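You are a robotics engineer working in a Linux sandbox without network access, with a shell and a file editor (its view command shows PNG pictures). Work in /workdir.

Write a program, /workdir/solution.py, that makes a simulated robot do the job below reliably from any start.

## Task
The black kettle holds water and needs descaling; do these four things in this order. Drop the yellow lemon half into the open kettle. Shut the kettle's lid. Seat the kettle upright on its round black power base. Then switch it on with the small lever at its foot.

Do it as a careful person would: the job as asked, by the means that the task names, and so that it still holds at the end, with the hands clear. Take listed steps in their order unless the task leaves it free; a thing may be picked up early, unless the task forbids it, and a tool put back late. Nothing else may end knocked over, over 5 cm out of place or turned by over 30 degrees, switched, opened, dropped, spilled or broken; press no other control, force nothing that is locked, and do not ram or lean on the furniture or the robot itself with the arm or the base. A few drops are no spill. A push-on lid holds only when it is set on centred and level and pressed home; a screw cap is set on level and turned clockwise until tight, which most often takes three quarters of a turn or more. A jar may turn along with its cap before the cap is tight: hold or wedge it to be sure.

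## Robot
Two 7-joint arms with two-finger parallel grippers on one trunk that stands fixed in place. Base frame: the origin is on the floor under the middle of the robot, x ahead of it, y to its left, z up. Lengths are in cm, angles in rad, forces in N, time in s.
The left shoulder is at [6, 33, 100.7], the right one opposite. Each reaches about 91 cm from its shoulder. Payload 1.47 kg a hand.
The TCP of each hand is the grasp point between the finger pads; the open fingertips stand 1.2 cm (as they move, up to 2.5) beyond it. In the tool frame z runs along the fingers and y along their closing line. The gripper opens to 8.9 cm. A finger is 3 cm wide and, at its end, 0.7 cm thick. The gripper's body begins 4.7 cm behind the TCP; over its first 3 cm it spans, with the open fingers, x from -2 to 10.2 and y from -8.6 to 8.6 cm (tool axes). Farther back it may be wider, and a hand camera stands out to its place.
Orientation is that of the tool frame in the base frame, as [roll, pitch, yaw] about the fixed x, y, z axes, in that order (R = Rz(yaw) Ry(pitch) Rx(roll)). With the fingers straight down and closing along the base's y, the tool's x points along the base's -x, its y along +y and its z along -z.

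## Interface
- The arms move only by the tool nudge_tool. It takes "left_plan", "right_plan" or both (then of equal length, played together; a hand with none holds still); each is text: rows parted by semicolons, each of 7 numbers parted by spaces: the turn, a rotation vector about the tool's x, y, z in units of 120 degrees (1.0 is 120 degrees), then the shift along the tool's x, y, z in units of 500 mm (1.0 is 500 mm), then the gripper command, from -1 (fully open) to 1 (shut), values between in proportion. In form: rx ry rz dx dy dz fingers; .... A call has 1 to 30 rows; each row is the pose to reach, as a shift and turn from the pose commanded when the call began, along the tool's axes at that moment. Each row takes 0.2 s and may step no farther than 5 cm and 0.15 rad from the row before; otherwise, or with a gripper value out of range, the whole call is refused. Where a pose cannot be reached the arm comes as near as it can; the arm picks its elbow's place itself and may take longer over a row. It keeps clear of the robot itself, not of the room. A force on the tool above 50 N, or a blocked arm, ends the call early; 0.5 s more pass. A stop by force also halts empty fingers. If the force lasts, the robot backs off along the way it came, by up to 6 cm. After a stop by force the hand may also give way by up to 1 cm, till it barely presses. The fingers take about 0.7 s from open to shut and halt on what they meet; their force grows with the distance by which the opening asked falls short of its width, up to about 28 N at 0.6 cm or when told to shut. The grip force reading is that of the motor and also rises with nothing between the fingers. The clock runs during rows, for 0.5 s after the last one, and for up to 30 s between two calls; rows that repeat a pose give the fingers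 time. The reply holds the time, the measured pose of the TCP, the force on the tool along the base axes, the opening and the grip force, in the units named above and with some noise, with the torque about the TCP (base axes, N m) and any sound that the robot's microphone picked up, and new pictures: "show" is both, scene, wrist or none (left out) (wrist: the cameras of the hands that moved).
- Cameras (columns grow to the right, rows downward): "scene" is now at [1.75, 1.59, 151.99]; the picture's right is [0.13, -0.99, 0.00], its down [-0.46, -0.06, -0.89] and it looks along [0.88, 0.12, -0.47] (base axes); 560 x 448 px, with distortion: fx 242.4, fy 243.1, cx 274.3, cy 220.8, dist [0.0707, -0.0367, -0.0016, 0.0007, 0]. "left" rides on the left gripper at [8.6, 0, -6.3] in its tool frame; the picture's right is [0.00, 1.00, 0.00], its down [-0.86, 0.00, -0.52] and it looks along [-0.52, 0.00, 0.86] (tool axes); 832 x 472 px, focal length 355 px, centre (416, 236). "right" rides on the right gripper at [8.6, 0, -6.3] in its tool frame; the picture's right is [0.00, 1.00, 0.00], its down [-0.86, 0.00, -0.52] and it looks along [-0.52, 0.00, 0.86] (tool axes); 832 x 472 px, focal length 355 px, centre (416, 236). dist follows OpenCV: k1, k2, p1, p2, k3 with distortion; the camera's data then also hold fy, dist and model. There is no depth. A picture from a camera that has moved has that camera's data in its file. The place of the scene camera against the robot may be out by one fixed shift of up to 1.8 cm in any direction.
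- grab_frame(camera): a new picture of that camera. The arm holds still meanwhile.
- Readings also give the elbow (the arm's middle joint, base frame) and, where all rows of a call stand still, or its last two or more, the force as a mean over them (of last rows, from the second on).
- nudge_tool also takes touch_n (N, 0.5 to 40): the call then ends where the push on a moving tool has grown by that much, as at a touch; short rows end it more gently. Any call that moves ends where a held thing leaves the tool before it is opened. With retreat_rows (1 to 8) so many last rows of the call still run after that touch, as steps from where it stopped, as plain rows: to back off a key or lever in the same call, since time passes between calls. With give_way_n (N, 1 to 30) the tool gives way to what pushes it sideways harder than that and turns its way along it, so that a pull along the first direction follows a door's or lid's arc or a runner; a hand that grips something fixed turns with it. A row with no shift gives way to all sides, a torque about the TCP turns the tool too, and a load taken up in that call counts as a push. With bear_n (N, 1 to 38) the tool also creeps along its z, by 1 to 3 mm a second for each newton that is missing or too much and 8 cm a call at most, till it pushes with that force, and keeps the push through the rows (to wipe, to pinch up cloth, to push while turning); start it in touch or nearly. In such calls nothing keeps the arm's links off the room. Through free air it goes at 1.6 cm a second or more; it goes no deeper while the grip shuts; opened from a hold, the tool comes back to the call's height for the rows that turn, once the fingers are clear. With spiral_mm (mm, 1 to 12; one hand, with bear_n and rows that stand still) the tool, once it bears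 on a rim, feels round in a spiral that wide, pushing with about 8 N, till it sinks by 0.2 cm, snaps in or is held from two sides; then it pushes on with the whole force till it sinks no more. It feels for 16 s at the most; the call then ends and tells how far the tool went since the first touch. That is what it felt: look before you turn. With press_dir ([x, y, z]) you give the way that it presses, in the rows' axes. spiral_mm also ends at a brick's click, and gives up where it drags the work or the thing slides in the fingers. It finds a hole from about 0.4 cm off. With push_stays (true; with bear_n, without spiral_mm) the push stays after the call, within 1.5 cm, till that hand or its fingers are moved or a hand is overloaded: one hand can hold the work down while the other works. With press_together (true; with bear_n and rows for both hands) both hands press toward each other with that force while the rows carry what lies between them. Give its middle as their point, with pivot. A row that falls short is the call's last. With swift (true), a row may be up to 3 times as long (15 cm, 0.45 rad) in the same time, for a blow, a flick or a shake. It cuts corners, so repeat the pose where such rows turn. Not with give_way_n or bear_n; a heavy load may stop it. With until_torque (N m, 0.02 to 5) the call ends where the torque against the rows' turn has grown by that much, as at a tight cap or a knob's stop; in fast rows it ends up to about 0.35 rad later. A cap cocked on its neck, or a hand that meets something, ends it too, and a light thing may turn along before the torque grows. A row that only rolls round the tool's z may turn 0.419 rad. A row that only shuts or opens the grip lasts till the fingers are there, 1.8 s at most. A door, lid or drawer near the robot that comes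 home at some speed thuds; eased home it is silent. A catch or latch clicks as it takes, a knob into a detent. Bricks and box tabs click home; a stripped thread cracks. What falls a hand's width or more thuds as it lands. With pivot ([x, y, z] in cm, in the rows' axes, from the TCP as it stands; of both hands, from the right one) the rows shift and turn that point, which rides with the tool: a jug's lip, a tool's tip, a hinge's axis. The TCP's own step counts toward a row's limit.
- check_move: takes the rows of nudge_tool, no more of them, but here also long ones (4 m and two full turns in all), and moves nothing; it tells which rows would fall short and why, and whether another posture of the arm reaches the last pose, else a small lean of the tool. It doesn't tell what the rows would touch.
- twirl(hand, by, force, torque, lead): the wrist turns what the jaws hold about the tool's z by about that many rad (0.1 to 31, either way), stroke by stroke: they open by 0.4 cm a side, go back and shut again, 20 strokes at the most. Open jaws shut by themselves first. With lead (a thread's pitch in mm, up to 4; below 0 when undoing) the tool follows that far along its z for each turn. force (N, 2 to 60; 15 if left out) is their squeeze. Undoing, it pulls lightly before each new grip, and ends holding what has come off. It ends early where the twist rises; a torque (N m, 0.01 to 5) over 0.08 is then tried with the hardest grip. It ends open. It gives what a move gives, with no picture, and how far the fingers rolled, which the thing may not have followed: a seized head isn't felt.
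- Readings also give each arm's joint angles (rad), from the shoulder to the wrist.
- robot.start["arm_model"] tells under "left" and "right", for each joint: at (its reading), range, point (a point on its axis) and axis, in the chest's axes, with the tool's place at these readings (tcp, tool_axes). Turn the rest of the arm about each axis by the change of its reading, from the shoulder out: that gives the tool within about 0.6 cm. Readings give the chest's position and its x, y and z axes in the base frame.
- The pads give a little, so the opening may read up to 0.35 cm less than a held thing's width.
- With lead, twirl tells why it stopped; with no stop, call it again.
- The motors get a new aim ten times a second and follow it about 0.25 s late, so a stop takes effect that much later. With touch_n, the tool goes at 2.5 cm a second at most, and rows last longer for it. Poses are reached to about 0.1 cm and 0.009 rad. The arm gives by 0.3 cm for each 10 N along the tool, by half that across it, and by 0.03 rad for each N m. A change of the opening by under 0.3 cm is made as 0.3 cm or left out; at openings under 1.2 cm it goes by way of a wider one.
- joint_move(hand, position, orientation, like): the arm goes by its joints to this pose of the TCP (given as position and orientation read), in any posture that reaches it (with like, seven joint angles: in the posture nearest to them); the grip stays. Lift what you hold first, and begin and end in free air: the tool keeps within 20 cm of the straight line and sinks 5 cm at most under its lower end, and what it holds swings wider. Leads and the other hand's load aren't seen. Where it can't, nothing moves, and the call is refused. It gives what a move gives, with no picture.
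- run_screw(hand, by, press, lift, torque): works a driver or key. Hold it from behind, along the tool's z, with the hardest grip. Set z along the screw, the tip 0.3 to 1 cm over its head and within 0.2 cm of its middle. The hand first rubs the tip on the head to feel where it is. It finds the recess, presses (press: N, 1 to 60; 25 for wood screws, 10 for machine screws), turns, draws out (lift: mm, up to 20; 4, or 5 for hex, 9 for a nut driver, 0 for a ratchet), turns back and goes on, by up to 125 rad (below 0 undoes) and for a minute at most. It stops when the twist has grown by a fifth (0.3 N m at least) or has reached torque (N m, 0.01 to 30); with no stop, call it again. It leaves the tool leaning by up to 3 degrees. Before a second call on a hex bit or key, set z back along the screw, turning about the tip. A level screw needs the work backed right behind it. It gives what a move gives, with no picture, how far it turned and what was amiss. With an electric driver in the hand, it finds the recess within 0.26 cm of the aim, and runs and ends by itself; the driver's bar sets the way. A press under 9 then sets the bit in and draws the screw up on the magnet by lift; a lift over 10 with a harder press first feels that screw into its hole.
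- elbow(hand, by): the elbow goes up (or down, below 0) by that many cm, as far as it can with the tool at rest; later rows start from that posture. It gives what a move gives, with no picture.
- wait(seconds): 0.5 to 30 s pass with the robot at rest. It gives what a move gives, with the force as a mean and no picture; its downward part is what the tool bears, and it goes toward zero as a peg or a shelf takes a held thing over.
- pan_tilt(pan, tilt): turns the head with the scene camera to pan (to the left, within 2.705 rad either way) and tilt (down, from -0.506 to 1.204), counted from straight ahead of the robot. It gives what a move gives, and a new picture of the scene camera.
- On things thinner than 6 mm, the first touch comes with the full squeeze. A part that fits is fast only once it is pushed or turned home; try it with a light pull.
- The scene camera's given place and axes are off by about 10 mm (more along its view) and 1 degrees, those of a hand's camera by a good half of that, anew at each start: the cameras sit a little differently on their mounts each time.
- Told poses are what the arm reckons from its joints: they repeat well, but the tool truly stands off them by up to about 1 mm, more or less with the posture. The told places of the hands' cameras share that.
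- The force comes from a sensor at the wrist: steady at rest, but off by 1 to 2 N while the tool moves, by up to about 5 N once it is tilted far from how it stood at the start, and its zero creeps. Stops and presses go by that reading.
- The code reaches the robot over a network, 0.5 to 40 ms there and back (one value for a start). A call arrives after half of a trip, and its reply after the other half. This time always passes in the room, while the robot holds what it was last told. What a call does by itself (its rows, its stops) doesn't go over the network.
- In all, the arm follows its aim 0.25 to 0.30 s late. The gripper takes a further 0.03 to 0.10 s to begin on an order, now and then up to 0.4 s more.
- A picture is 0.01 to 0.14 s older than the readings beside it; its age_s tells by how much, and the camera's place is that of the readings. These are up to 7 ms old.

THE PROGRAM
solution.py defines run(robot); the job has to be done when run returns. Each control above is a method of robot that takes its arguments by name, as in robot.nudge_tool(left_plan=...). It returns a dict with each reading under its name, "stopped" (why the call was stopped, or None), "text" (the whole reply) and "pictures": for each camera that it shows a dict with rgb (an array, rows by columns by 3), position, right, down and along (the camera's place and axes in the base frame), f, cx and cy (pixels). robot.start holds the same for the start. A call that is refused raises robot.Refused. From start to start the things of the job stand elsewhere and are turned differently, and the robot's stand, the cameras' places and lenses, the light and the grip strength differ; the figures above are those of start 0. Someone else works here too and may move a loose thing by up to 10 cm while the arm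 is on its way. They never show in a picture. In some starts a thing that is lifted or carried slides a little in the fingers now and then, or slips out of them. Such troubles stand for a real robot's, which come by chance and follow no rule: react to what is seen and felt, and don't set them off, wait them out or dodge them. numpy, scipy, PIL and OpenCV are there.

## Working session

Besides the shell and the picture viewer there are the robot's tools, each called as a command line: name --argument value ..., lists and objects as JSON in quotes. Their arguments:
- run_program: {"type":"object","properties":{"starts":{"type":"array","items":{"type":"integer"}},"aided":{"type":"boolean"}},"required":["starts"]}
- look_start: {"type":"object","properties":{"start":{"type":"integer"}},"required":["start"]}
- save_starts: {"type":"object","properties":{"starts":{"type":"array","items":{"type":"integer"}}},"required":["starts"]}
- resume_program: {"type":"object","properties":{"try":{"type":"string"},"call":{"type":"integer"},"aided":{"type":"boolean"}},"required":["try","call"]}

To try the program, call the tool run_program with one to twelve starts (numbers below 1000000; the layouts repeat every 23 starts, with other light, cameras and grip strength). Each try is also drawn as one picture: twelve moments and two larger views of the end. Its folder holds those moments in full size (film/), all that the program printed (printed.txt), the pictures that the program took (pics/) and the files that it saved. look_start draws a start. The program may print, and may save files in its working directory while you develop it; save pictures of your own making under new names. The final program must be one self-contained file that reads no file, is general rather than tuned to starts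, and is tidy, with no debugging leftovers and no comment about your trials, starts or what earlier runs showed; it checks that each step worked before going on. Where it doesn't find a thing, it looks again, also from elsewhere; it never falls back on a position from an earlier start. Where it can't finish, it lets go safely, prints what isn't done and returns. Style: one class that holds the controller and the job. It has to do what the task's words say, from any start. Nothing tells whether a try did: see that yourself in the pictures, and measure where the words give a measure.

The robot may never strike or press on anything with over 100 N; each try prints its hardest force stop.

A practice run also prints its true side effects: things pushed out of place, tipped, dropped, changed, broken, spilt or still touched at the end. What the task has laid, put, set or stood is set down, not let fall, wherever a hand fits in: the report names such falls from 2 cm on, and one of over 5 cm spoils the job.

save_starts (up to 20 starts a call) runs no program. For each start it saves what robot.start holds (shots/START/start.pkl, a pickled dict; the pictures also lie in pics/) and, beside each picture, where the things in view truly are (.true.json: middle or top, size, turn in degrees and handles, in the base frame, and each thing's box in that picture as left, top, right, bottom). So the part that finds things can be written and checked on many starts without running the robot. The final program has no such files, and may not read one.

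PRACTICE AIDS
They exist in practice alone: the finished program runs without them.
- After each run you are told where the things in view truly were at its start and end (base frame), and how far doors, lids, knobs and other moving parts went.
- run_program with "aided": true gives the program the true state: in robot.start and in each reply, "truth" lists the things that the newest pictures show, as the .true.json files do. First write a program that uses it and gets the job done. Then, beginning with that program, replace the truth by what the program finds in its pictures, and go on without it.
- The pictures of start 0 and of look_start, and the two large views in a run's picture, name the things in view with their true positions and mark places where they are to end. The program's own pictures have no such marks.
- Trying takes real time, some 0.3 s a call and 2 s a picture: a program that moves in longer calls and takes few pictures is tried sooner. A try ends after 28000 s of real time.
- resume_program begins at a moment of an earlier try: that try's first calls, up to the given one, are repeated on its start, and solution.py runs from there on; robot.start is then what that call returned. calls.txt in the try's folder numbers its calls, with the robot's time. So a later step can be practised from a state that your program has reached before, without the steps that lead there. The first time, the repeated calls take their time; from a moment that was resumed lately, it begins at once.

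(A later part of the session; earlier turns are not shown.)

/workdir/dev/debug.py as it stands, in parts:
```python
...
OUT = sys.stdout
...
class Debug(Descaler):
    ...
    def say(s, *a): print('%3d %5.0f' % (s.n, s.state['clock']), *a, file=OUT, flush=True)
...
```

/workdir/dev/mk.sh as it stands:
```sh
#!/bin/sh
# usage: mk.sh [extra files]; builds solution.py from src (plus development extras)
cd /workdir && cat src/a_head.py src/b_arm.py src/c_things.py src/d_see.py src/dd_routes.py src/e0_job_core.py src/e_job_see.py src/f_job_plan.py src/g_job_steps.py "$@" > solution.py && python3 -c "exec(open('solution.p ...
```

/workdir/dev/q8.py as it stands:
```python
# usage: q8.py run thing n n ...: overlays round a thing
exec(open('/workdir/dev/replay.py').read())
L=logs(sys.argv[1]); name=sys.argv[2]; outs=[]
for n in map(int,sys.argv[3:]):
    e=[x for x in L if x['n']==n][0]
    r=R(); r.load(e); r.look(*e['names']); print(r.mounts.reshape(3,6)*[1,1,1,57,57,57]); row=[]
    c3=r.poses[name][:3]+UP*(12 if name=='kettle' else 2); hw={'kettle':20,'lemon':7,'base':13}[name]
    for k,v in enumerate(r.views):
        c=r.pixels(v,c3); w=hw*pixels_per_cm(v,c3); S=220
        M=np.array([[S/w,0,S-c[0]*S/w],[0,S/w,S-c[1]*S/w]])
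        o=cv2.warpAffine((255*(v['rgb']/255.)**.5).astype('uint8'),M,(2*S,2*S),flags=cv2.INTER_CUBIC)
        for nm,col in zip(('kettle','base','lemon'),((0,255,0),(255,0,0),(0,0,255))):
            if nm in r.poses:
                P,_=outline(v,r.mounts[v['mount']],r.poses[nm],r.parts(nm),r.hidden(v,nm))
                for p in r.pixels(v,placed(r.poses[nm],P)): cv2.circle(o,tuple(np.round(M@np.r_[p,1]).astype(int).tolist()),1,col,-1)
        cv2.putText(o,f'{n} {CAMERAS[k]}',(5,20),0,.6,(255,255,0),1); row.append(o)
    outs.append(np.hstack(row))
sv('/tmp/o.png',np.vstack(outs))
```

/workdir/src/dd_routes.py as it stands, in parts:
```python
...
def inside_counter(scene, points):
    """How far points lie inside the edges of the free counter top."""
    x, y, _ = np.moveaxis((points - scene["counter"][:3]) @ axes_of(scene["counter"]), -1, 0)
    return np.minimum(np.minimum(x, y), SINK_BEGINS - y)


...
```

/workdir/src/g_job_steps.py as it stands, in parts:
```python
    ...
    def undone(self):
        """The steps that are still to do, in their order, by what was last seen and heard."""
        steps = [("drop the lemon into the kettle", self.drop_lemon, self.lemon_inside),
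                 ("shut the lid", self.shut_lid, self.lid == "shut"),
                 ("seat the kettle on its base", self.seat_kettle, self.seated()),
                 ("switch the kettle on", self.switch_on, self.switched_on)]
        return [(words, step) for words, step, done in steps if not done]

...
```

run_program --starts '[55,47,32,34,79,69,77,93]' --aided true

```text
start 55: the program ran to its end; ended at 274 s after 220 calls; force stops 0; side effects: none; picture: runs/031_start55/film.png
truly, at the start (base frame, cm): lemon half middle [56.9, 17.2, 93.0], turned -55.0 degrees; kettle middle [78.9, -19.3, 100.8], turned -66.0 degrees; kettle lid middle [79.8, -21.3, 116.6], turned to 81.8 degrees (shut 0.0, open 82.0); kettle base top [86.2, 9.0, 92.7], turned 176.0 degrees; kettle switch middle [71.0, -25.4, 93.2], turned to 0.0 degrees (shut 0.0, open 14.0)
truly, at the end (base frame, cm): kettle middle [85.7, 5.9, 102.4], turned -104.0 degrees; kettle lid middle [86.4, 8.6, 112.5], turned to -0.0 degrees (shut 0.0, open 82.0); kettle switch middle [75.8, 6.0, 93.9], turned to 14.0 degrees (shut 0.0, open 14.0); sponge middle [64.8, 33.0, 92.6]
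truly, parts that move: kettle lid turns from 0 (shut) to 82 (open) degrees: 81.8 at the start, -0 to 81.8 on the way, -0 at the end; kettle switch turns from 0 (shut) to 14 (open) degrees: 0 at the start, 0 to 14 on the way, 14 at the end; top sink unit drawer slides from 0 (shut) to 475 (open) mm: 0 at the start, 0 to 0 on the way, 0 at the end; second sink unit drawer slides from 0 (shut) to 475 (open) mm: 0 at the start, 0 to 0 on the way, 0 at the end
Setback: stopped in row 9 (right hand): the force on the tool changed by as much as was asked; the commanded pose now lies on the row's line, as far along as the tool got.
Done.

start 47: the program ran to its end; ended at 215 s after 186 calls; force stops 0; side effects: none; picture: runs/031_start47/film.png
truly, at the start (base frame, cm): lemon half middle [88.7, 30.8, 93.0], turned -8.0 degrees; kettle middle [49.2, 14.5, 100.8], turned -116.0 degrees; kettle lid middle [48.3, 12.5, 116.6], turned to 81.8 degrees (shut 0.0, open 82.0); kettle base top [79.3, -13.0, 92.7], turned -170.0 degrees; kettle switch middle [39.4, 16.6, 93.2], turned to 0.0 degrees (shut 0.0, open 14.0)
truly, at the end (base frame, cm): kettle middle [76.8, -15.1, 102.4], turned -135.0 degrees; kettle lid middle [78.8, -13.1, 112.5], turned to -0.0 degrees (shut 0.0, open 82.0); kettle switch middle [68.4, -10.0, 93.9], turned to 14.0 degrees (shut 0.0, open 14.0); kettle base plug middle [80.2, -24.0, 108.0], turned -135.0 degrees
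truly, parts that move: kettle lid turns from 0 (shut) to 82 (open) degrees: 81.8 at the start, -0 to 81.9 on the way, -0 at the end; kettle switch turns from 0 (shut) to 14 (open) degrees: 0 at the start, 0 to 14 on the way, 14 at the end; top sink unit drawer slides from 0 (shut) to 475 (open) mm: 0 at the start, 0 to 0 on the way, 0 at the end; second sink unit drawer slides from 0 (shut) to 475 (open) mm: 0 at the start, 0 to 0 on the way, 0 at the end; tap lever turns from 0 (shut) to 40 (open) degrees: -0 at the start, -0 to -0 on the way, -0 at the end
Done.

start 32: the program ran to its end; ended at 191 s after 158 calls; force stops 0; side effects: none; picture: runs/031_start32/film.png
truly, at the start (base frame, cm): lemon half middle [56.9, 17.2, 93.0], turned -55.0 degrees; kettle middle [78.9, -19.3, 100.8], turned -66.0 degrees; kettle lid middle [79.8, -21.3, 116.6], turned to 81.8 degrees (shut 0.0, open 82.0); kettle base top [86.2, 9.0, 92.7], turned 176.0 degrees; kettle switch middle [71.0, -25.4, 93.2], turned to 0.0 degrees (shut 0.0, open 14.0)
truly, at the end (base frame, cm): kettle middle [85.8, 6.0, 102.4], turned -101.0 degrees; kettle lid middle [86.3, 8.7, 112.5], turned to -0.0 degrees (shut 0.0, open 82.0); kettle switch middle [75.9, 5.5, 93.9], turned to 14.0 degrees (shut 0.0, open 14.0); sponge middle [64.8, 33.0, 92.6]
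truly, parts that move: kettle lid turns from 0 (shut) to 82 (open) degrees: 81.8 at the start, -0 to 81.8 on the way, -0 at the end; kettle switch turns from 0 (shut) to 14 (open) degrees: 0 at the start, 0 to 14 on the way, 14 at the end; top sink unit drawer slides from 0 (shut) to 475 (open) mm: 0 at the start, 0 to 0 on the way, 0 at the end; second sink unit drawer slides from 0 (shut) to 475 (open) mm: 0 at the start, 0 to 0 on the way, 0 at the end
Done.

start 34: the program ran to its end; ended at 205 s after 162 calls; force stops 0; side effects: none; picture: runs/031_start34/film.png
truly, at the start (base frame, cm): lemon half middle [69.4, 8.3, 93.0], turned 90.0 degrees; kettle middle [59.3, -10.3, 100.8], turned 96.0 degrees; kettle lid middle [59.0, -8.1, 116.6], turned to 81.8 degrees (shut 0.0, open 82.0); kettle switch middle [68.6, -6.9, 93.2], turned to 0.0 degrees (shut 0.0, open 14.0)
truly, at the end (base frame, cm): kettle middle [78.7, -10.7, 102.4], turned 140.0 degrees; kettle lid middle [80.8, -12.6, 112.5], turned to -0.0 degrees (shut 0.0, open 82.0); kettle switch middle [83.1, -1.9, 93.9], turned to 14.0 degrees (shut 0.0, open 14.0); sponge middle [64.8, 38.0, 92.6]
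truly, parts that move: kettle lid turns from 0 (shut) to 82 (open) degrees: 81.8 at the start, -0 to 81.8 on the way, -0 at the end; kettle switch turns from 0 (shut) to 14 (open) degrees: 0 at the start, 0 to 14 on the way, 14 at the end; top sink unit drawer slides from 0 (shut) to 475 (open) mm: 0 at the start, 0 to 0 on the way, 0 at the end; second sink unit drawer slides from 0 (shut) to 475 (open) mm: 0 at the start, 0 to 0 on the way, 0 at the end; third sink unit drawer slides from 0 (shut) to 475 (open) mm: 0 at the start, 0 to 0 on the way, 0 at the end
Done.

start 79: the program ran to its end; ended at 292 s after 256 calls; force stops 0; side effects: none; picture: runs/031_start79/film.png
truly, at the start (base frame, cm): lemon half middle [93.7, 21.4, 93.0], turned -3.0 degrees; kettle middle [64.5, 8.5, 100.8], turned -137.0 degrees; kettle lid middle [63.0, 7.0, 116.6], turned to 81.8 degrees (shut 0.0, open 82.0); kettle base top [90.2, -20.8, 92.7], turned 60.0 degrees; kettle switch middle [56.2, 13.9, 93.2], turned to 0.0 degrees (shut 0.0, open 14.0)
truly, at the end (base frame, cm): kettle middle [87.9, -22.0, 102.4], turned -152.0 degrees; kettle lid middle [90.4, -20.7, 112.5], turned to -0.0 degrees (shut 0.0, open 82.0); kettle switch middle [81.3, -14.7, 93.9], turned to 14.0 degrees (shut 0.0, open 14.0)
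truly, parts that move: kettle lid turns from 0 (shut) to 82 (open) degrees: 81.8 at the start, -0 to 81.8 on the way, -0 at the end; kettle switch turns from 0 (shut) to 14 (open) degrees: 0 at the start, 0 to 14 on the way, 14 at the end; top sink unit drawer slides from 0 (shut) to 475 (open) mm: 0 at the start, 0 to 0 on the way, 0 at the end; second sink unit drawer slides from 0 (shut) to 475 (open) mm: 0 at the start, 0 to 0 on the way, 0 at the end
Done.

start 69: the program ran to its end; ended at 206 s after 180 calls; force stops 0; side effects: none; picture: runs/031_start69/film.png
truly, at the start (base frame, cm): lemon half middle [60.2, 29.9, 93.0], turned -132.0 degrees; kettle middle [72.2, -10.4, 100.8], turned -179.0 degrees; kettle lid middle [70.0, -10.5, 116.6], turned to 81.8 degrees (shut 0.0, open 82.0); kettle base top [84.7, 5.9, 92.7], turned -82.0 degrees; kettle switch middle [69.5, -0.8, 93.2], turned to 0.0 degrees (shut 0.0, open 14.0)
truly, at the end (base frame, cm): kettle middle [81.9, 4.5, 102.4], turned -157.0 degrees; kettle lid middle [84.5, 5.5, 112.5], turned to -0.0 degrees (shut 0.0, open 82.0); kettle switch middle [76.0, 12.4, 93.9], turned to 14.0 degrees (shut 0.0, open 14.0); sponge middle [59.8, 43.0, 92.6]
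truly, parts that move: kettle lid turns from 0 (shut) to 82 (open) degrees: 81.8 at the start, -0 to 81.8 on the way, -0 at the end; kettle switch turns from 0 (shut) to 14 (open) degrees: 0 at the start, 0 to 14 on the way, 14 at the end; top sink unit drawer slides from 0 (shut) to 475 (open) mm: 0 at the start, 0 to 0 on the way, 0 at the end; second sink unit drawer slides from 0 (shut) to 475 (open) mm: 0 at the start, 0 to 0 on the way, 0 at the end
Done.

start 77: the program ran to its end; ended at 180 s after 152 calls; force stops 0; side effects: none; picture: runs/031_start77/film.png
truly, at the start (base frame, cm): lemon half middle [69.3, 29.3, 93.0], turned -55.0 degrees; kettle middle [60.4, -1.6, 100.8], turned -90.0 degrees; kettle lid middle [60.4, -3.7, 116.6], turned to 81.8 degrees (shut 0.0, open 82.0); kettle base top [89.6, -16.5, 92.7], turned -53.0 degrees; kettle switch middle [50.7, -4.0, 93.2], turned to 0.0 degrees (shut 0.0, open 14.0)
truly, at the end (base frame, cm): kettle middle [87.7, -18.9, 102.4], turned -119.0 degrees; kettle lid middle [89.0, -16.5, 112.5], turned to -0.0 degrees (shut 0.0, open 82.0); kettle switch middle [78.1, -16.4, 93.8], turned to 14.0 degrees (shut 0.0, open 14.0); sponge middle [59.8, 33.0, 92.6]
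truly, parts that move: kettle lid turns from 0 (shut) to 82 (open) degrees: 81.8 at the start, -0 to 81.8 on the way, -0 at the end; kettle switch turns from 0 (shut) to 14 (open) degrees: 0 at the start, 0 to 14 on the way, 14 at the end; top sink unit drawer slides from 0 (shut) to 475 (open) mm: 0 at the start, 0 to 0 on the way, 0 at the end; second sink unit drawer slides from 0 (shut) to 475 (open) mm: 0 at the start, 0 to 0 on the way, 0 at the end
Done.

start 93: the program ran to its end; ended at 184 s after 150 calls; force stops 0; side effects: none; picture: runs/031_start93/film.png
truly, at the start (base frame, cm): lemon half middle [88.7, 30.8, 93.0], turned -8.0 degrees; kettle middle [49.2, 14.5, 100.8], turned -116.0 degrees; kettle lid middle [48.3, 12.5, 116.6], turned to 81.8 degrees (shut 0.0, open 82.0); kettle base top [79.3, -13.0, 92.7], turned -170.0 degrees; kettle switch middle [39.4, 16.6, 93.2], turned to 0.0 degrees (shut 0.0, open 14.0)
truly, at the end (base frame, cm): kettle middle [77.1, -15.4, 102.4], turned -136.0 degrees; kettle lid middle [79.1, -13.5, 112.5], turned to -0.0 degrees (shut 0.0, open 82.0); kettle switch middle [68.8, -10.2, 93.9], turned to 14.0 degrees (shut 0.0, open 14.0); kettle base plug middle [80.2, -24.0, 108.0], turned -135.0 degrees
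truly, parts that move: kettle lid turns from 0 (shut) to 82 (open) degrees: 81.8 at the start, -0 to 81.8 on the way, -0 at the end; kettle switch turns from 0 (shut) to 14 (open) degrees: 0 at the start, 0 to 14 on the way, 14 at the end; top sink unit drawer slides from 0 (shut) to 475 (open) mm: 0 at the start, 0 to 0 on the way, 0 at the end; second sink unit drawer slides from 0 (shut) to 475 (open) mm: 0 at the start, 0 to 0 on the way, 0 at the end; tap lever turns from 0 (shut) to 40 (open) degrees: -0 at the start, -0 to -0 on the way, -0 at the end
Done.
```

```bash
cd /workdir && for s in 55 47 32 34 79 69 77 93; do echo "--- $s"; grep -h "grip 3.7\|take_route\|drop_route\|STOP\|inside\|lamp\|Setback\|REFUSED\|end cpu" runs/031_start$s/trace.txt | cut -c1-150; done; cat dev/q19.py
```

```text
--- 55
 12    12 == approach take_route right 1.1 [0.78 0.31 0.07 1.   0.62 0.24]
 25    35 grip 3.7 5.15 [1.1, -0.2, -0.4] [0.14, 0.05, 0.09]
 27    38 == approach drop_route right 1.4 [0.35 0.09 0.84 0.15 0.16 0.65]
 48    56 inside True
108   133 STOP stopped in row 9 (right hand): the force on the tool changed by as much as was asked; the  [0.2, -0.1, -0.1] [2.2, 0.2, -15.7]
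120   152 STOP stopped in row 29 (right hand): the force on the tool changed by as much as was asked; the [-0.1, 0.2, -0.2] [3.4, -2.1, -9.3]
>>>>>>>>> Setback: stopped in row 9 (right hand): the force on the tool changed by as much as was asked; the commanded pose now lies on the row's line
173   222 STOP stopped in row 15 (right hand): the force on the tool changed by as much as was asked; the [0.4, 0.2, -0.1] [2.6, -2.2, -7.7]
211   265 lamp 188
220   274 end cpu 28
--- 47
 15    16 == approach take_route left 1.4 [0.41 0.35 0.61 0.51 0.71 0.09]
 26    36 grip 3.7 5.35 [0.2, -1.1, 0.6] [0.15, 0.02, 0.07]
 28    39 == approach drop_route left 0.5 [0.22 0.37 0.   0.23 0.83 0.79]
 47    52 inside False
142   167 STOP stopped in row 14 (right hand): the force on the tool changed by as much as was asked; the [1.6, -1.1, 1.8] [0.1, -0.4, -9.2]
179   208 lamp 172
186   215 end cpu 31
--- 32
 12    12 == approach take_route right 1.3 [0.75 0.35 0.07 0.47 0.4  0.04]
 25    32 grip 3.7 4.99 [-0.1, -0.7, 0.3] [0.01, -0.01, -0.04]
 27    35 == approach drop_route right 1.5 [0.36 0.09 0.45 0.   0.33 0.15]
 48    51 inside True
113   138 STOP stopped in row 14 (right hand): the force on the tool changed by as much as was asked; the [0.9, 3.3, 0.4] [-0.2, -1.3, -4.4]
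150   182 lamp 185
158   191 end cpu 22
--- 34
 12    12 == approach take_route right 1.4 [0.26 0.26 0.   0.14 0.88 0.55]
 27    39 grip 3.7 5.17 [1.0, -2.1, -1.6] [0.14, -0.16, 0.26]
 29    42 == approach drop_route right 0.5 [0.69 0.32 0.51 0.04 0.31 0.9 ]
 52    64 inside True
118   156 STOP stopped in row 13 (right hand): the force on the tool changed by as much as was asked; the [-0.6, 0.0, 0.6] [-0.8, 0.9, -12.6]
154   197 lamp 186
162   205 end cpu 42
--- 79
 12    12 == approach take_route left 9.3 [0.53 0.38 0.76 0.61 0.13 0.29]
 25    32 grip 3.7 5.17 [-1.0, 0.9, 1.8] [0.04, -0.14, 0.04]
 27    36 == approach drop_route left 1.9 [0.25 0.   1.   0.14 0.49 0.51]
 48    52 inside False
143   164 STOP stopped in row 8 (right hand): the force on the tool changed by as much as was asked; the  [0.0, -0.5, -1.2] [-1.9, -1.0, -7.8]
211   242 STOP stopped in row 11 (right hand): the force on the tool changed by as much as was asked; the [0.0, -0.5, -1.3] [0.1, 0.7, -8.2]
248   284 lamp 170
256   292 end cpu 30
--- 69
 13    14 == approach take_route right 1.2 [0.55 0.18 0.33 0.04 0.51 0.22]
 26    38 grip 3.7 5.25 [-1.4, -2.3, -0.1] [0.21, -0.18, -0.07]
 28    41 == approach drop_route right 5.1 [0.47 0.32 0.71 0.87 0.78 0.61]
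 48    55 inside False
142   166 STOP stopped in row 13 (left hand): the force on the tool changed by as much as was asked; the  [0.5, -5.5, -9.5] [-1.8, -1.6, -1.0]
173   200 lamp 138
180   206 end cpu 37
--- 77
 12    10 == approach take_route left 0.2 [0.41 0.56 0.51 0.08 0.52 0.55]
 23    28 grip 3.7 5.08 [-1.2, 0.9, 0.4] [-0.1, -0.14, -0.09]
 25    31 == approach drop_route left 0.5 [0.38 0.33 0.57 0.12 0.2  0.95]
 43    44 inside True
105   128 STOP stopped in row 14 (right hand): the force on the tool changed by as much as was asked; the [-1.3, 1.5, -0.2] [-1.0, -1.1, -7.0]
144   171 lamp 154
152   180 end cpu 24
--- 93
 12    11 == approach take_route left 1.4 [0.41 0.36 0.11 0.66 1.   0.5 ]
 24    32 grip 3.7 5.32 [-0.8, 0.9, 1.9] [-0.04, 0.04, -0.06]
 26    35 == approach drop_route left 0.5 [0.22 0.35 0.09 0.03 0.38 0.73]
 46    49 inside True
108   137 STOP stopped in row 12 (right hand): the force on the tool changed by as much as was asked; the [-0.4, 0.1, 0.4] [-1.9, -0.4, -12.2]
138   173 STOP stopped in row 3 (right hand): the force on the tool changed by as much as was asked; the  [-0.5, 0.0, 0.7] [0.0, -2.0, 0.4]
143   176 lamp 176
150   184 end cpu 28
import pickle,glob,numpy as np,sys
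from scipy.spatial.transform import Rotation as R
np.set_printoptions(precision=2, suppress=True, linewidth=220)
for d in sorted(glob.glob('runs/015_*')+glob.glob('runs/019_*')+glob.glob('runs/02[026-9]_*')+glob.glob('runs/03*')):
    try: calls=pickle.load(open(d+'/calls.pkl','rb'))
    except Exception: continue
    for h in ('left','right'):
        i=0
        while i<len(calls)-1:
            i+=1; s0,s=calls[i-1][3],calls[i][3]
            if s0[h+'_finger_gap']>8.5 and 4.9<s[h+'_finger_gap']<5.7 and s[h+'_position'][2]<96:
                A=R.from_euler('xyz',s[h+'_orientation']).as_matrix(); out='%s %s p%.2f z%.1f g%.2f f%.0f |'%(d[5:].replace('_start','/'),h[0],np.arcsin(-A[2,2]),s[h+'_position'][2]-91,s[h+'_finger_gap'],s[h+'_finger_force'])
                j=i; lost=''
                while j<len(calls)-1:
                    j+=1; a,b=calls[j-1][3],calls[j][3]
                    if calls[j][1]=='grab_frame': continue
                    if b['stopped'] and 'left the tool' in b['stopped']: lost=' LOST'
                    B=R.from_euler('xyz',b[h+'_orientation']).as_matrix()
                    out+=' %s%.1fs/%.0f/%.2f'%(calls[j][1][0],b['clock']-a['clock'],np.linalg.norm(np.array(a[h+'_position'])-b[h+'_position']),b[h+'_finger_gap'])
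                    if lost or not 4.9<b[h+'_finger_gap']<5.7: break
                print(out[:200]+lost); i=j
```

```bash
cd /workdir && cut -c1-170 runs/031_start55/trace.txt | sed -n 14,70p
```

```text
 48    56 inside True
 61    70 look  K82(-0.1 0.0 z-0.0 y-0 t0.0/0) B78(0.2 -0.0)
 61    70 lid 0.79
>>>>>>>>> Next: shut the lid.
 61    70 == approach lid_route right 0.6 [0.56 0.11 0.26 0.42 1.   0.32]
 67    79 look  K82(-0.0 -0.0 z-0.0 y-1 t0.0/0) B87(0.1 -0.0)
 71    81 look  K83(0.1 0.0 z0.0 y-1 t0.0/0) B82(0.1 0.0)
 72    86 heard: click
 81    94 look  K82(-0.0 0.0 z-0.0 y-1 t0.0/0) B79(0.2 0.0)
 81    94 lid 0.07
>>>>>>>>> Next: seat the kettle on its base.
 81    94 == approach seat_route(None,) right 2.0 [0.73 0.44 0.92 0.39 0.71 0.78]
 92   108 look  K81(0.0 -0.1 z0.0 y-0 t0.0/0) B77(0.2 -0.0)
 96   110 look  K77(0.0 -0.1 z-0.0 y-0 t0.0/0) B78(0.2 -0.0)
 98   116 grip 0.0 4.55 [3.9, -3.4, -1.5] [-1.0, -0.54, 0.3]
103   121 look  K77(-0.3 0.5 z0.2 y-1 t3.4/4) B78(0.2 0.0)
107   127 look  K72(-0.0 0.1 z0.1 y-0 t0.6/1) B74(0.2 -0.0)
108   133 STOP stopped in row 9 (right hand): the force on the tool changed by as much as was asked; the  [0.2, -0.1, -0.1] [2.2, 0.2, -15.7]
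111   133 look  K68(0.4 0.2 z0.1 y-2 t0.8/1) BMISS
115   135 look  K68(0.3 0.2 z0.1 y-0 t0.6/1) BMISS
119   145 look  K79(-0.0 -0.0 z0.0 y0 t0.5/1) B76(0.2 -0.0)
120   152 STOP stopped in row 29 (right hand): the force on the tool changed by as much as was asked; the [-0.1, 0.2, -0.2] [3.4, -2.1, -9.3]
>>>>>>>>> Setback: stopped in row 9 (right hand): the force on the tool changed by as much as was asked; the commanded pose now lies on the row's line, as far along as th
137   173 look  K81(-0.0 -0.0 z-0.0 y-0 t0.0/0) B78(0.2 0.0)
137   173 lid 0.06
>>>>>>>>> Next: seat the kettle on its base.
137   173 == approach seat_route(None,) right 2.0 [0.93 0.41 0.83 0.38 0.41 0.88]
148   187 look  K79(-0.0 -0.1 z0.0 y-0 t0.0/0) B79(0.2 -0.0)
152   189 look  K76(-0.0 -0.2 z-0.0 y-0 t0.0/0) B78(0.2 -0.0)
154   195 grip 0.0 4.65 [4.0, -3.2, -1.3] [-1.01, -0.54, 0.29]
159   201 look  K77(-0.4 0.4 z0.2 y-0 t2.9/3) B77(0.2 -0.0)
163   203 look  K77(-0.0 -0.1 z0.1 y0 t0.4/1) B79(0.2 -0.0)
167   207 look  K76(0.1 -0.1 z0.1 y-0 t0.4/1) B77(0.2 -0.0)
171   216 look  K71(0.3 -0.1 z0.0 y0 t0.7/0) BMISS
173   222 STOP stopped in row 15 (right hand): the force on the tool changed by as much as was asked; the [0.4, 0.2, -0.1] [2.6, -2.2, -7.7]
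192   245 look  K79(0.4 -0.3 z-0.1 y-1 t1.4/0) B83(0.2 0.0)
192   245 lid 0.12
>>>>>>>>> Next: switch the kettle on.
192   245 == approach lever_route left 0.6 [0.44 0.17 0.6  0.72 0.09 0.  ]
201   255 look  K79(-0.1 -0.0 z-0.1 y-1 t0.7/0) B84(-0.1 0.0)
205   257 look  K77(-0.1 0.0 z-0.1 y-1 t0.3/0) B84(-0.1 -0.0)
206   262 heard: click
211   265 look  K77(-0.0 -0.0 z-0.1 y-1 t0.3/0) B82(-0.1 -0.0)
211   265 lamp 188
220   274 look  K79(0.3 -0.3 z-0.1 y-1 t1.6/0) B81(0.1 0.0)
220   274 lid 0.10
>>>>>>>>> Done.
220   274 end cpu 28
```

```bash
cd /workdir && sed -e "s/sorted(glob.*):/sorted(glob.glob('runs\/'+sys.argv[1]+'*')):/; s/4\.9</3.8</g" dev/q19.py > dev/q19b.py && python3 dev/q19b.py 031; python3 dev/q19b.py 019 | cut -c1-90; python3 dev/q8.py 031_start55 base 107 111 171 >/dev/null
```

```text
031/32 r p0.65 z2.7 g4.99 f28 | n1.1s/2/4.97 n1.8s/10/4.97 j1.7s/2/4.97 j1.4s/7/4.97 j1.3s/13/4.97 j1.3s/12/4.97 j1.2s/11/4.97 n2.3s/9/4.97 n3.7s/6/4.97 n1.9s/0/7.47
031/34 r p0.54 z2.6 g5.17 f28 | n1.3s/2/5.17 n1.5s/6/5.17 j1.7s/7/5.17 j2.1s/11/5.17 j1.4s/15/5.17 j1.4s/11/5.17 j1.4s/8/5.17 j1.4s/6/5.17 n3.5s/10/5.17 n3.9s/6/5.17 n1.0s/0/5.17 n2.1s/0/7.44
031/47 l p0.65 z2.6 g5.35 f24 | n1.1s/2/5.35 n2.2s/16/5.35 j1.6s/13/5.35 j1.1s/14/5.33 j1.3s/14/5.20 n1.9s/8/5.20 n3.5s/6/5.20 n1.7s/0/7.53
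031/55 r p0.61 z2.6 g5.15 f28 | n1.1s/2/5.12 n2.2s/17/5.12 j2.1s/4/5.12 j1.7s/24/5.12 j1.3s/8/5.12 j1.4s/5/5.12 j1.4s/3/5.12 n2.2s/11/5.12 n3.8s/6/5.12 n1.9s/0/7.52
031/69 r p0.43 z2.4 g5.25 f28 | n1.1s/2/5.25 n1.7s/10/5.25 j1.5s/24/5.22 j1.2s/23/5.22 j1.9s/18/5.22 j1.2s/19/5.22 n1.9s/8/5.22 n3.0s/3/5.22 n1.6s/0/7.51
031/77 l p0.92 z2.8 g5.08 f28 | n1.1s/2/5.04 n1.9s/12/5.04 j2.2s/16/5.04 j1.0s/19/5.04 n2.8s/11/5.04 n3.4s/6/5.04 n1.8s/0/7.52
031/79 l p0.69 z2.8 g5.17 f28 | n1.1s/2/5.13 n2.4s/18/5.13 j1.7s/15/5.13 j1.4s/19/5.13 j1.4s/7/5.13 j1.4s/4/5.13 n2.1s/12/5.13 n1.5s/0/5.13 n3.4s/6/5.13 n1.9s/0/7.52
031/93 l p0.67 z2.7 g5.32 f22 | n1.1s/2/5.32 n2.1s/13/5.32 j1.7s/12/5.32 j1.1s/15/5.32 j1.3s/8/5.32 j1.1s/9/5.32 n1.9s/9/5.32 n3.5s/6/5.32 n2.0s/0/7.56
019/23 r p0.61 z2.9 g5.24 f12 | n1.9s/2/5.24 n2.4s/20/5.20 j1.5s/23/5.20 j1.3s/23/5.24 n2.
019/24 l p0.55 z2.8 g5.40 f19 | n1.1s/2/5.40 n2.4s/19/5.40 j1.6s/12/5.40 j1.1s/12/5.40 j1.
019/27 l p0.83 z3.0 g5.24 f15 | n1.2s/2/5.24 n2.6s/24/5.24 j2.2s/7/5.21 j1.4s/20/5.21 j1.6
019/28 l p0.91 z3.2 g5.04 f6 | n0.9s/2/4.75 LOST
019/28 l p0.89 z3.0 g5.09 f7 | n1.2s/2/4.99 n1.6s/8/4.99 j1.6s/17/4.80 LOST
019/28 l p0.70 z3.0 g5.40 f14 | n1.2s/2/5.40 n2.2s/15/5.40 j1.9s/11/5.40 j1.5s/8/5.40 j1.5
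019/29 l p0.99 z3.0 g5.43 f16 | n1.1s/2/5.35 n1.8s/11/5.35 j2.1s/18/5.35 j2.1s/20/5.35 j1.
019/30 l p0.86 z3.0 g5.27 f13 | n1.1s/2/5.27 n2.6s/22/5.27 j2.5s/23/5.25 j1.9s/7/5.25 j1.6
019/31 l p0.89 z3.0 g5.21 f14 | n1.1s/2/5.21 n2.0s/13/5.21 j1.8s/16/5.21 j2.0s/20/5.21 n3.
019/32 r p0.68 z2.9 g5.24 f13 | n1.2s/2/5.24 n2.3s/21/5.24 j1.6s/8/5.24 j1.4s/6/5.24 j1.3s
019/33 l p0.37 z2.5 g5.39 f18 | n1.2s/2/5.39 n1.6s/8/5.37 j1.8s/17/5.37 j1.4s/16/5.16 j1.4
019/34 r p0.52 z2.7 g5.19 f15 | n1.2s/2/5.19 n1.9s/13/5.19 j1.9s/12/5.19 j1.3s/15/5.19 j1.
019/48 l p0.86 z3.0 g5.39 f17 | n1.2s/2/5.39 n2.0s/13/5.39 j1.5s/14/5.39 j1.8s/14/5.36 j1.
019/49 r p0.59 z2.8 g5.27 f15 | n1.2s/2/5.27 n2.1s/15/5.27 j2.0s/8/5.27 j1.5s/10/5.27 j1.5
```

View /tmp/o.png

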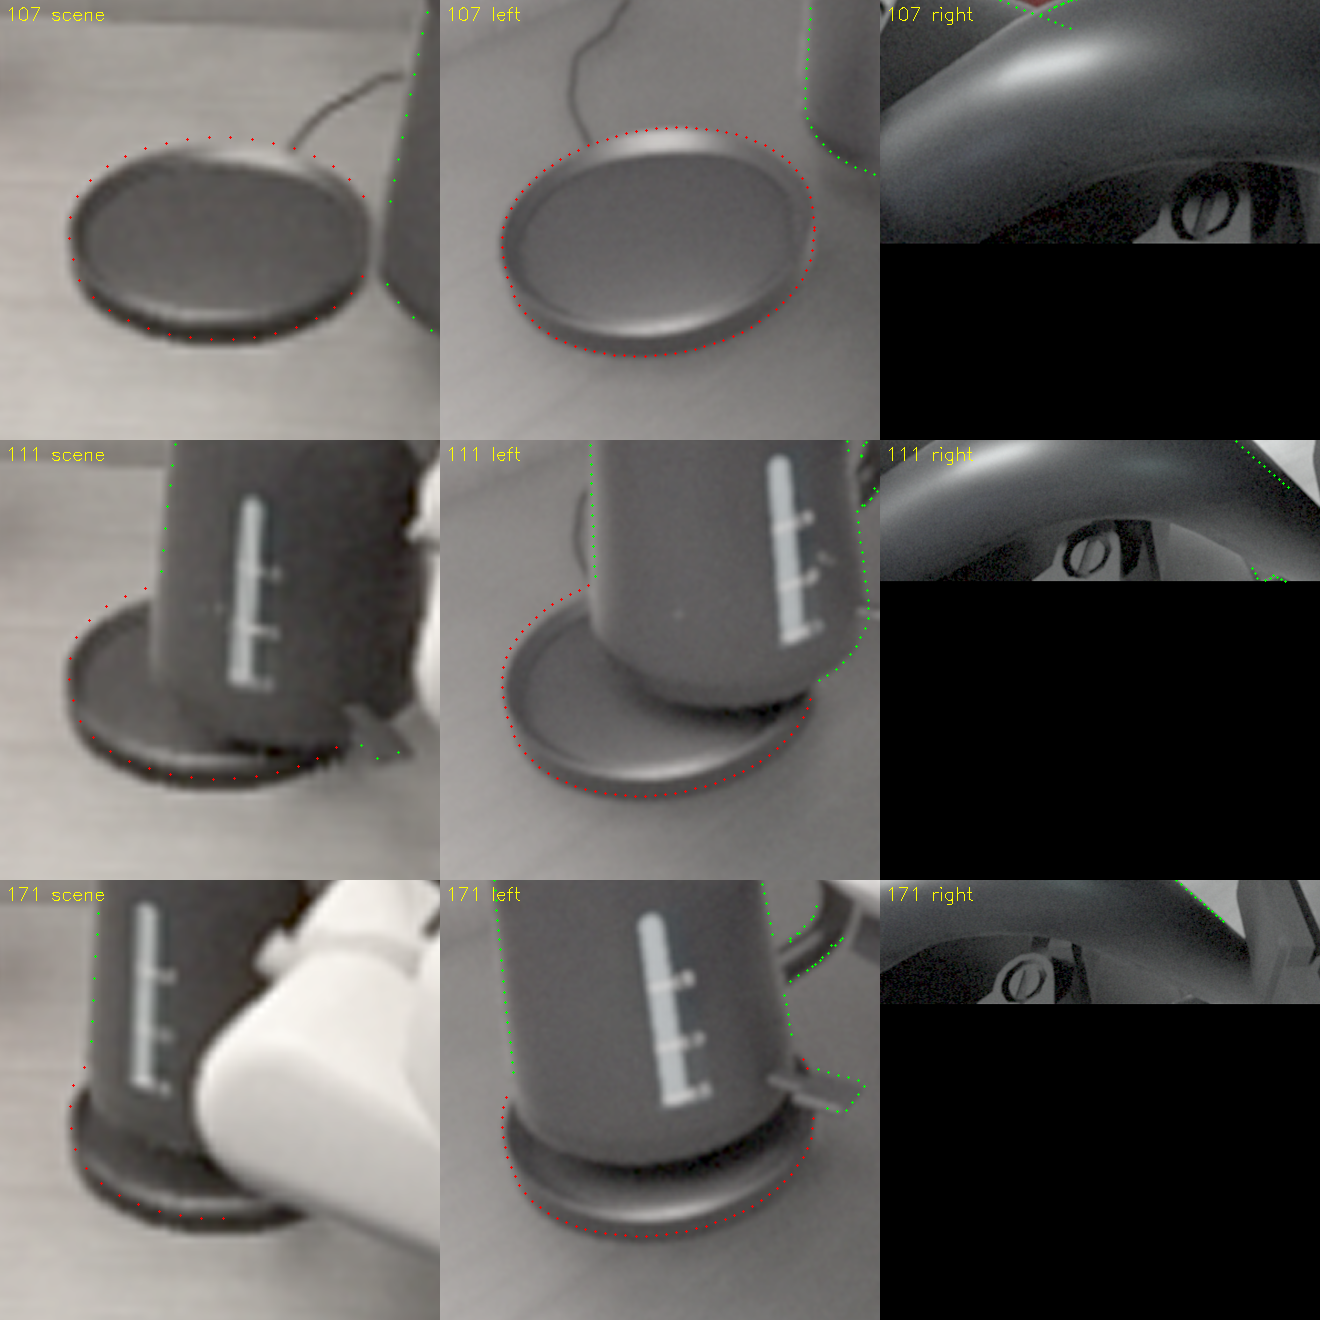

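```bash
cd /workdir && cat > dev/faults2.py <<'EOF'


# development only: the things are not where they were last seen
class Stale(Debug):
    done = ()
    def survey(s, *names):
        missing = super().survey(*names)
        if not missing and s.undone():
            words = s.undone()[0][0]
            choice = {'d': ['lemon', 'lemon', 'kettle'], 'sh': ['kettle'], 'se': ['kettle', 'base', 'base']}.get('d' if words[0] == 'd' else words[:2])
            if choice and s.done.count(words) < 1 + (words[0] == 'd'):
                s.done += (words,); name = s.luck.choice(choice)
                if name in s.poses:
                    for _ in range(30):
                        a = s.luck.uniform(-np.pi, np.pi); d = s.luck.uniform(1.5, 10) * np.r_[np.cos(a), np.sin(a), 0, 0, 0, 0]; d[3] = s.luck.normal(0, .15)
                        p = s.poses[name] + d; R = {'lemon': 3, 'kettle': 9, 'base': 9}
                        if inside_counter(s.poses, p[:3]) > R[name] and all(np.linalg.norm(p[:2] - s.poses[o][:2]) > R[name] + R[o] for o in R if o != name and o in s.poses):
                            s.poses[name] = p; s.stale = name; s.say('#### stale', name, d); break
        return missing
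    stale = None
    def find(s, n):
        if n == 'lemon' and s.stale == n and sys._getframe(1).f_code.co_name == 'drop_lemon': s.stale = None; return True
        return super().find(n)
def run(robot):
    global OUT; OUT = open('trace.txt', 'w')
    job = Stale(robot); job.luck = np.random.default_rng(int(1000 * abs(robot.start['left_position'][2])))
    job.run()
EOF
dev/mk.sh dev/debug.py dev/faults2.py
```

```text
1566 solution.py
```

run_program --starts '[92,94,95,96,97,98,99,100]' --aided true

```text
start 92: the program ran to its end; ended at 250 s after 204 calls; force stops 0; side effects: none; picture: runs/032_start92/film.png
truly, at the start (base frame, cm): lemon half middle [60.2, 29.9, 93.0], turned -132.0 degrees; kettle middle [72.2, -10.4, 100.8], turned -179.0 degrees; kettle lid middle [70.0, -10.5, 116.6], turned to 81.8 degrees (shut 0.0, open 82.0); kettle base top [84.7, 5.9, 92.7], turned -82.0 degrees; kettle switch middle [69.5, -0.8, 93.2], turned to 0.0 degrees (shut 0.0, open 14.0)
truly, at the end (base frame, cm): kettle middle [82.0, 4.4, 102.4], turned -157.0 degrees; kettle lid middle [84.6, 5.4, 112.5], turned to -0.0 degrees (shut 0.0, open 82.0); kettle switch middle [76.1, 12.3, 93.9], turned to 14.0 degrees (shut 0.0, open 14.0); sponge middle [59.8, 43.0, 92.6]
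truly, parts that move: kettle lid turns from 0 (shut) to 82 (open) degrees: 81.8 at the start, -0 to 81.8 on the way, -0 at the end; kettle switch turns from 0 (shut) to 14 (open) degrees: 0 at the start, 0 to 14 on the way, 14 at the end; top sink unit drawer slides from 0 (shut) to 475 (open) mm: 0 at the start, 0 to 0 on the way, 0 at the end; second sink unit drawer slides from 0 (shut) to 475 (open) mm: 0 at the start, 0 to 0 on the way, 0 at the end
Setback: the kettle has been moved.
Setback: the kettle has been moved.
Setback: the kettle has been moved.
Setback: the base has been moved.
Done.

start 94: the program ran to its end; ended at 245 s after 193 calls; force stops 0; side effects: none; picture: runs/032_start94/film.png
truly, at the start (base frame, cm): lemon half middle [57.4, 25.4, 93.0], turned 171.0 degrees; kettle middle [58.5, 7.2, 100.8], turned -94.0 degrees; kettle lid middle [58.4, 5.1, 116.6], turned to 81.8 degrees (shut 0.0, open 82.0); kettle base top [79.2, -0.8, 92.7], turned 92.0 degrees; kettle switch middle [48.7, 5.6, 93.2], turned to 0.0 degrees (shut 0.0, open 14.0)
truly, at the end (base frame, cm): kettle middle [78.4, -3.9, 102.4], turned -102.0 degrees; kettle lid middle [79.0, -1.1, 112.5], turned to -0.0 degrees (shut 0.0, open 82.0); kettle switch middle [68.6, -4.3, 93.9], turned to 14.0 degrees (shut 0.0, open 14.0); sponge middle [59.8, 43.0, 92.6]
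truly, parts that move: kettle lid turns from 0 (shut) to 82 (open) degrees: 81.8 at the start, -0 to 81.8 on the way, -0 at the end; kettle switch turns from 0 (shut) to 14 (open) degrees: 0 at the start, 0 to 14 on the way, 14 at the end; top sink unit drawer slides from 0 (shut) to 475 (open) mm: 0 at the start, 0 to 0 on the way, 0 at the end; second sink unit drawer slides from 0 (shut) to 475 (open) mm: 0 at the start, 0 to 0 on the way, 0 at the end
Setback: the kettle has been moved.
Setback: the base has been moved.
Done.

start 95: the program ran to its end; ended at 386 s after 274 calls; force stops 0; side effects: none; picture: runs/032_start95/film.png
truly, at the start (base frame, cm): lemon half middle [57.0, 22.1, 93.0], turned 32.0 degrees; kettle middle [60.7, 3.6, 100.8], turned 82.0 degrees; kettle lid middle [60.9, 5.7, 116.6], turned to 81.8 degrees (shut 0.0, open 82.0); kettle base top [87.7, 13.5, 92.7], turned 173.0 degrees; kettle switch middle [70.6, 4.6, 93.2], turned to 0.0 degrees (shut 0.0, open 14.0)
truly, at the end (base frame, cm): kettle middle [85.4, 11.7, 102.4], turned -143.0 degrees; kettle lid middle [87.7, 13.3, 112.5], turned to -0.0 degrees (shut 0.0, open 82.0); kettle switch middle [77.8, 17.8, 93.8], turned to 14.0 degrees (shut 0.0, open 14.0); sponge middle [59.8, 38.0, 92.6]
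truly, parts that move: kettle lid turns from 0 (shut) to 82 (open) degrees: 81.8 at the start, -0 to 82 on the way, -0 at the end; kettle switch turns from 0 (shut) to 14 (open) degrees: 0 at the start, 0 to 14 on the way, 14 at the end; top sink unit drawer slides from 0 (shut) to 475 (open) mm: 0 at the start, 0 to 0 on the way, 0 at the end; second sink unit drawer slides from 0 (shut) to 475 (open) mm: 0 at the start, 0 to 0 on the way, 0 at the end
Setback: the kettle has been moved.
Setback: the kettle has been moved.
Setback: the kettle has been moved.
Setback: the kettle has been moved.
Done.

start 96: the program ran to its end; ended at 231 s after 171 calls; force stops 0; side effects: none; picture: runs/032_start96/film.png
truly, at the start (base frame, cm): lemon half middle [73.2, 9.8, 93.0], turned 54.0 degrees; kettle middle [64.0, -13.4, 100.8], turned -130.0 degrees; kettle lid middle [62.6, -15.1, 116.6], turned to 81.8 degrees (shut 0.0, open 82.0); kettle base top [94.5, 19.7, 92.7], turned -174.0 degrees; kettle switch middle [55.0, -9.1, 93.2], turned to 0.0 degrees (shut 0.0, open 14.0)
truly, at the end (base frame, cm): kettle middle [92.4, 18.0, 102.4], turned -140.0 degrees; kettle lid middle [94.6, 19.7, 112.5], turned to -0.0 degrees (shut 0.0, open 82.0); kettle switch middle [84.5, 23.8, 93.9], turned to 14.0 degrees (shut 0.0, open 14.0); sponge middle [59.8, 38.0, 92.6]
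truly, parts that move: kettle lid turns from 0 (shut) to 82 (open) degrees: 81.8 at the start, -0 to 81.8 on the way, -0 at the end; kettle switch turns from 0 (shut) to 14 (open) degrees: 0 at the start, 0 to 14 on the way, 14 at the end; top sink unit drawer slides from 0 (shut) to 475 (open) mm: 0 at the start, 0 to 0 on the way, 0 at the end; second sink unit drawer slides from 0 (shut) to 475 (open) mm: 0 at the start, 0 to 0 on the way, 0 at the end; third sink unit drawer slides from 0 (shut) to 475 (open) mm: 0 at the start, 0 to 0 on the way, 0 at the end
Setback: the kettle has been moved.
Done.

start 97: the program ran to its end; ended at 212 s after 175 calls; force stops 0; side effects: none; picture: runs/032_start97/film.png
truly, at the start (base frame, cm): lemon half middle [71.3, 42.4, 93.0], turned -127.0 degrees; kettle middle [57.7, -12.1, 100.8], turned 89.0 degrees; kettle lid middle [57.7, -9.9, 116.6], turned to 81.8 degrees (shut 0.0, open 82.0); kettle base top [84.7, 0.9, 92.7], turned -101.0 degrees; kettle switch middle [67.4, -9.9, 93.2], turned to 0.0 degrees (shut 0.0, open 14.0)
truly, at the end (base frame, cm): kettle middle [82.0, 2.1, 102.4], turned 156.0 degrees; kettle lid middle [84.6, 1.0, 112.5], turned to -0.0 degrees (shut 0.0, open 82.0); kettle switch middle [83.8, 11.8, 93.9], turned to 14.0 degrees (shut 0.0, open 14.0); sponge middle [59.8, 38.0, 92.6]
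truly, parts that move: kettle lid turns from 0 (shut) to 82 (open) degrees: 81.8 at the start, -0 to 81.8 on the way, -0 at the end; kettle switch turns from 0 (shut) to 14 (open) degrees: 0 at the start, 0 to 14 on the way, 14 at the end; top sink unit drawer slides from 0 (shut) to 475 (open) mm: 0 at the start, 0 to 0 on the way, 0 at the end; tap lever turns from 0 (shut) to 40 (open) degrees: -0 at the start, -0 to -0 on the way, -0 at the end; second sink unit drawer slides from 0 (shut) to 475 (open) mm: 0 at the start, 0 to 0 on the way, 0 at the end
Setback: the kettle is lost from sight.
Done.

start 98: the program ran to its end; ended at 239 s after 184 calls; force stops 0; side effects: none; picture: runs/032_start98/film.png
truly, at the start (base frame, cm): lemon half middle [58.8, 35.2, 93.0], turned 110.0 degrees; kettle middle [52.8, 8.5, 100.8], turned -5.0 degrees; kettle lid middle [55.0, 8.4, 116.6], turned to 81.8 degrees (shut 0.0, open 82.0); kettle base top [73.3, -16.6, 92.7], turned 98.0 degrees; kettle switch middle [54.3, -1.3, 93.2], turned to 0.0 degrees (shut 0.0, open 14.0)
truly, at the end (base frame, cm): kettle middle [72.1, -19.5, 102.4], turned -110.0 degrees; kettle lid middle [73.1, -16.9, 112.5], turned to -0.0 degrees (shut 0.0, open 82.0); kettle switch middle [62.3, -18.5, 93.9], turned to 14.0 degrees (shut 0.0, open 14.0); kettle base plug middle [80.2, -24.0, 108.0], turned -135.0 degrees; kettle base cord middle [73.2, -29.4, 97.5]
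truly, parts that move: kettle lid turns from 0 (shut) to 82 (open) degrees: 81.8 at the start, -0 to 81.8 on the way, -0 at the end; kettle switch turns from 0 (shut) to 14 (open) degrees: 0 at the start, 0 to 14 on the way, 14 at the end; top sink unit drawer slides from 0 (shut) to 475 (open) mm: 0 at the start, 0 to 0 on the way, 0 at the end; second sink unit drawer slides from 0 (shut) to 475 (open) mm: 0 at the start, 0 to 0 on the way, 0 at the end
Setback: the kettle has been moved.
Setback: the base has been moved.
Done.

start 99: the program ran to its end; ended at 292 s after 220 calls; force stops 0; side effects: none; picture: runs/032_start99/film.png
truly, at the start (base frame, cm): lemon half middle [79.1, 23.7, 93.0], turned 87.0 degrees; kettle middle [80.9, -17.7, 100.8], turned 8.0 degrees; kettle lid middle [83.0, -17.3, 116.6], turned to 81.8 degrees (shut 0.0, open 82.0); kettle base top [70.1, 5.5, 92.7], turned 166.0 degrees; kettle switch middle [84.6, -26.9, 93.2], turned to 0.0 degrees (shut 0.0, open 14.0)
truly, at the end (base frame, cm): kettle middle [68.4, 7.9, 102.4], turned 122.0 degrees; kettle lid middle [69.8, 5.5, 112.5], turned to -0.0 degrees (shut 0.0, open 82.0); kettle switch middle [75.2, 15.0, 93.9], turned to 14.0 degrees (shut 0.0, open 14.0); sponge middle [59.8, 38.0, 92.6]
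truly, parts that move: kettle lid turns from 0 (shut) to 82 (open) degrees: 81.8 at the start, -0 to 81.9 on the way, -0 at the end; kettle switch turns from 0 (shut) to 14 (open) degrees: 0 at the start, 0 to 14 on the way, 14 at the end; top sink unit drawer slides from 0 (shut) to 475 (open) mm: 0 at the start, 0 to 0 on the way, 0 at the end; second sink unit drawer slides from 0 (shut) to 475 (open) mm: 0 at the start, 0 to 0 on the way, 0 at the end
Setback: the right arm finds no way.
Done.

start 100: the program ran to its end; ended at 198 s after 166 calls; force stops 0; side effects: none; picture: runs/032_start100/film.png
truly, at the start (base frame, cm): lemon half middle [69.3, 29.3, 93.0], turned -55.0 degrees; kettle middle [60.4, -1.6, 100.8], turned -90.0 degrees; kettle lid middle [60.4, -3.7, 116.6], turned to 81.8 degrees (shut 0.0, open 82.0); kettle base top [89.6, -16.5, 92.7], turned -53.0 degrees; kettle switch middle [50.7, -4.0, 93.2], turned to 0.0 degrees (shut 0.0, open 14.0)
truly, at the end (base frame, cm): kettle middle [87.6, -19.2, 102.4], turned -123.0 degrees; kettle lid middle [89.2, -16.9, 112.5], turned to -0.0 degrees (shut 0.0, open 82.0); kettle switch middle [78.3, -16.0, 93.8], turned to 14.0 degrees (shut 0.0, open 14.0); sponge middle [59.8, 33.0, 92.6]
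truly, parts that move: kettle lid turns from 0 (shut) to 82 (open) degrees: 81.8 at the start, -0 to 81.8 on the way, -0 at the end; kettle switch turns from 0 (shut) to 14 (open) degrees: 0 at the start, 0 to 14 on the way, 14 at the end; top sink unit drawer slides from 0 (shut) to 475 (open) mm: 0 at the start, 0 to 0 on the way, 0 at the end; second sink unit drawer slides from 0 (shut) to 475 (open) mm: 0 at the start, 0 to 0 on the way, 0 at the end
Setback: the kettle has been moved.
Done.
```

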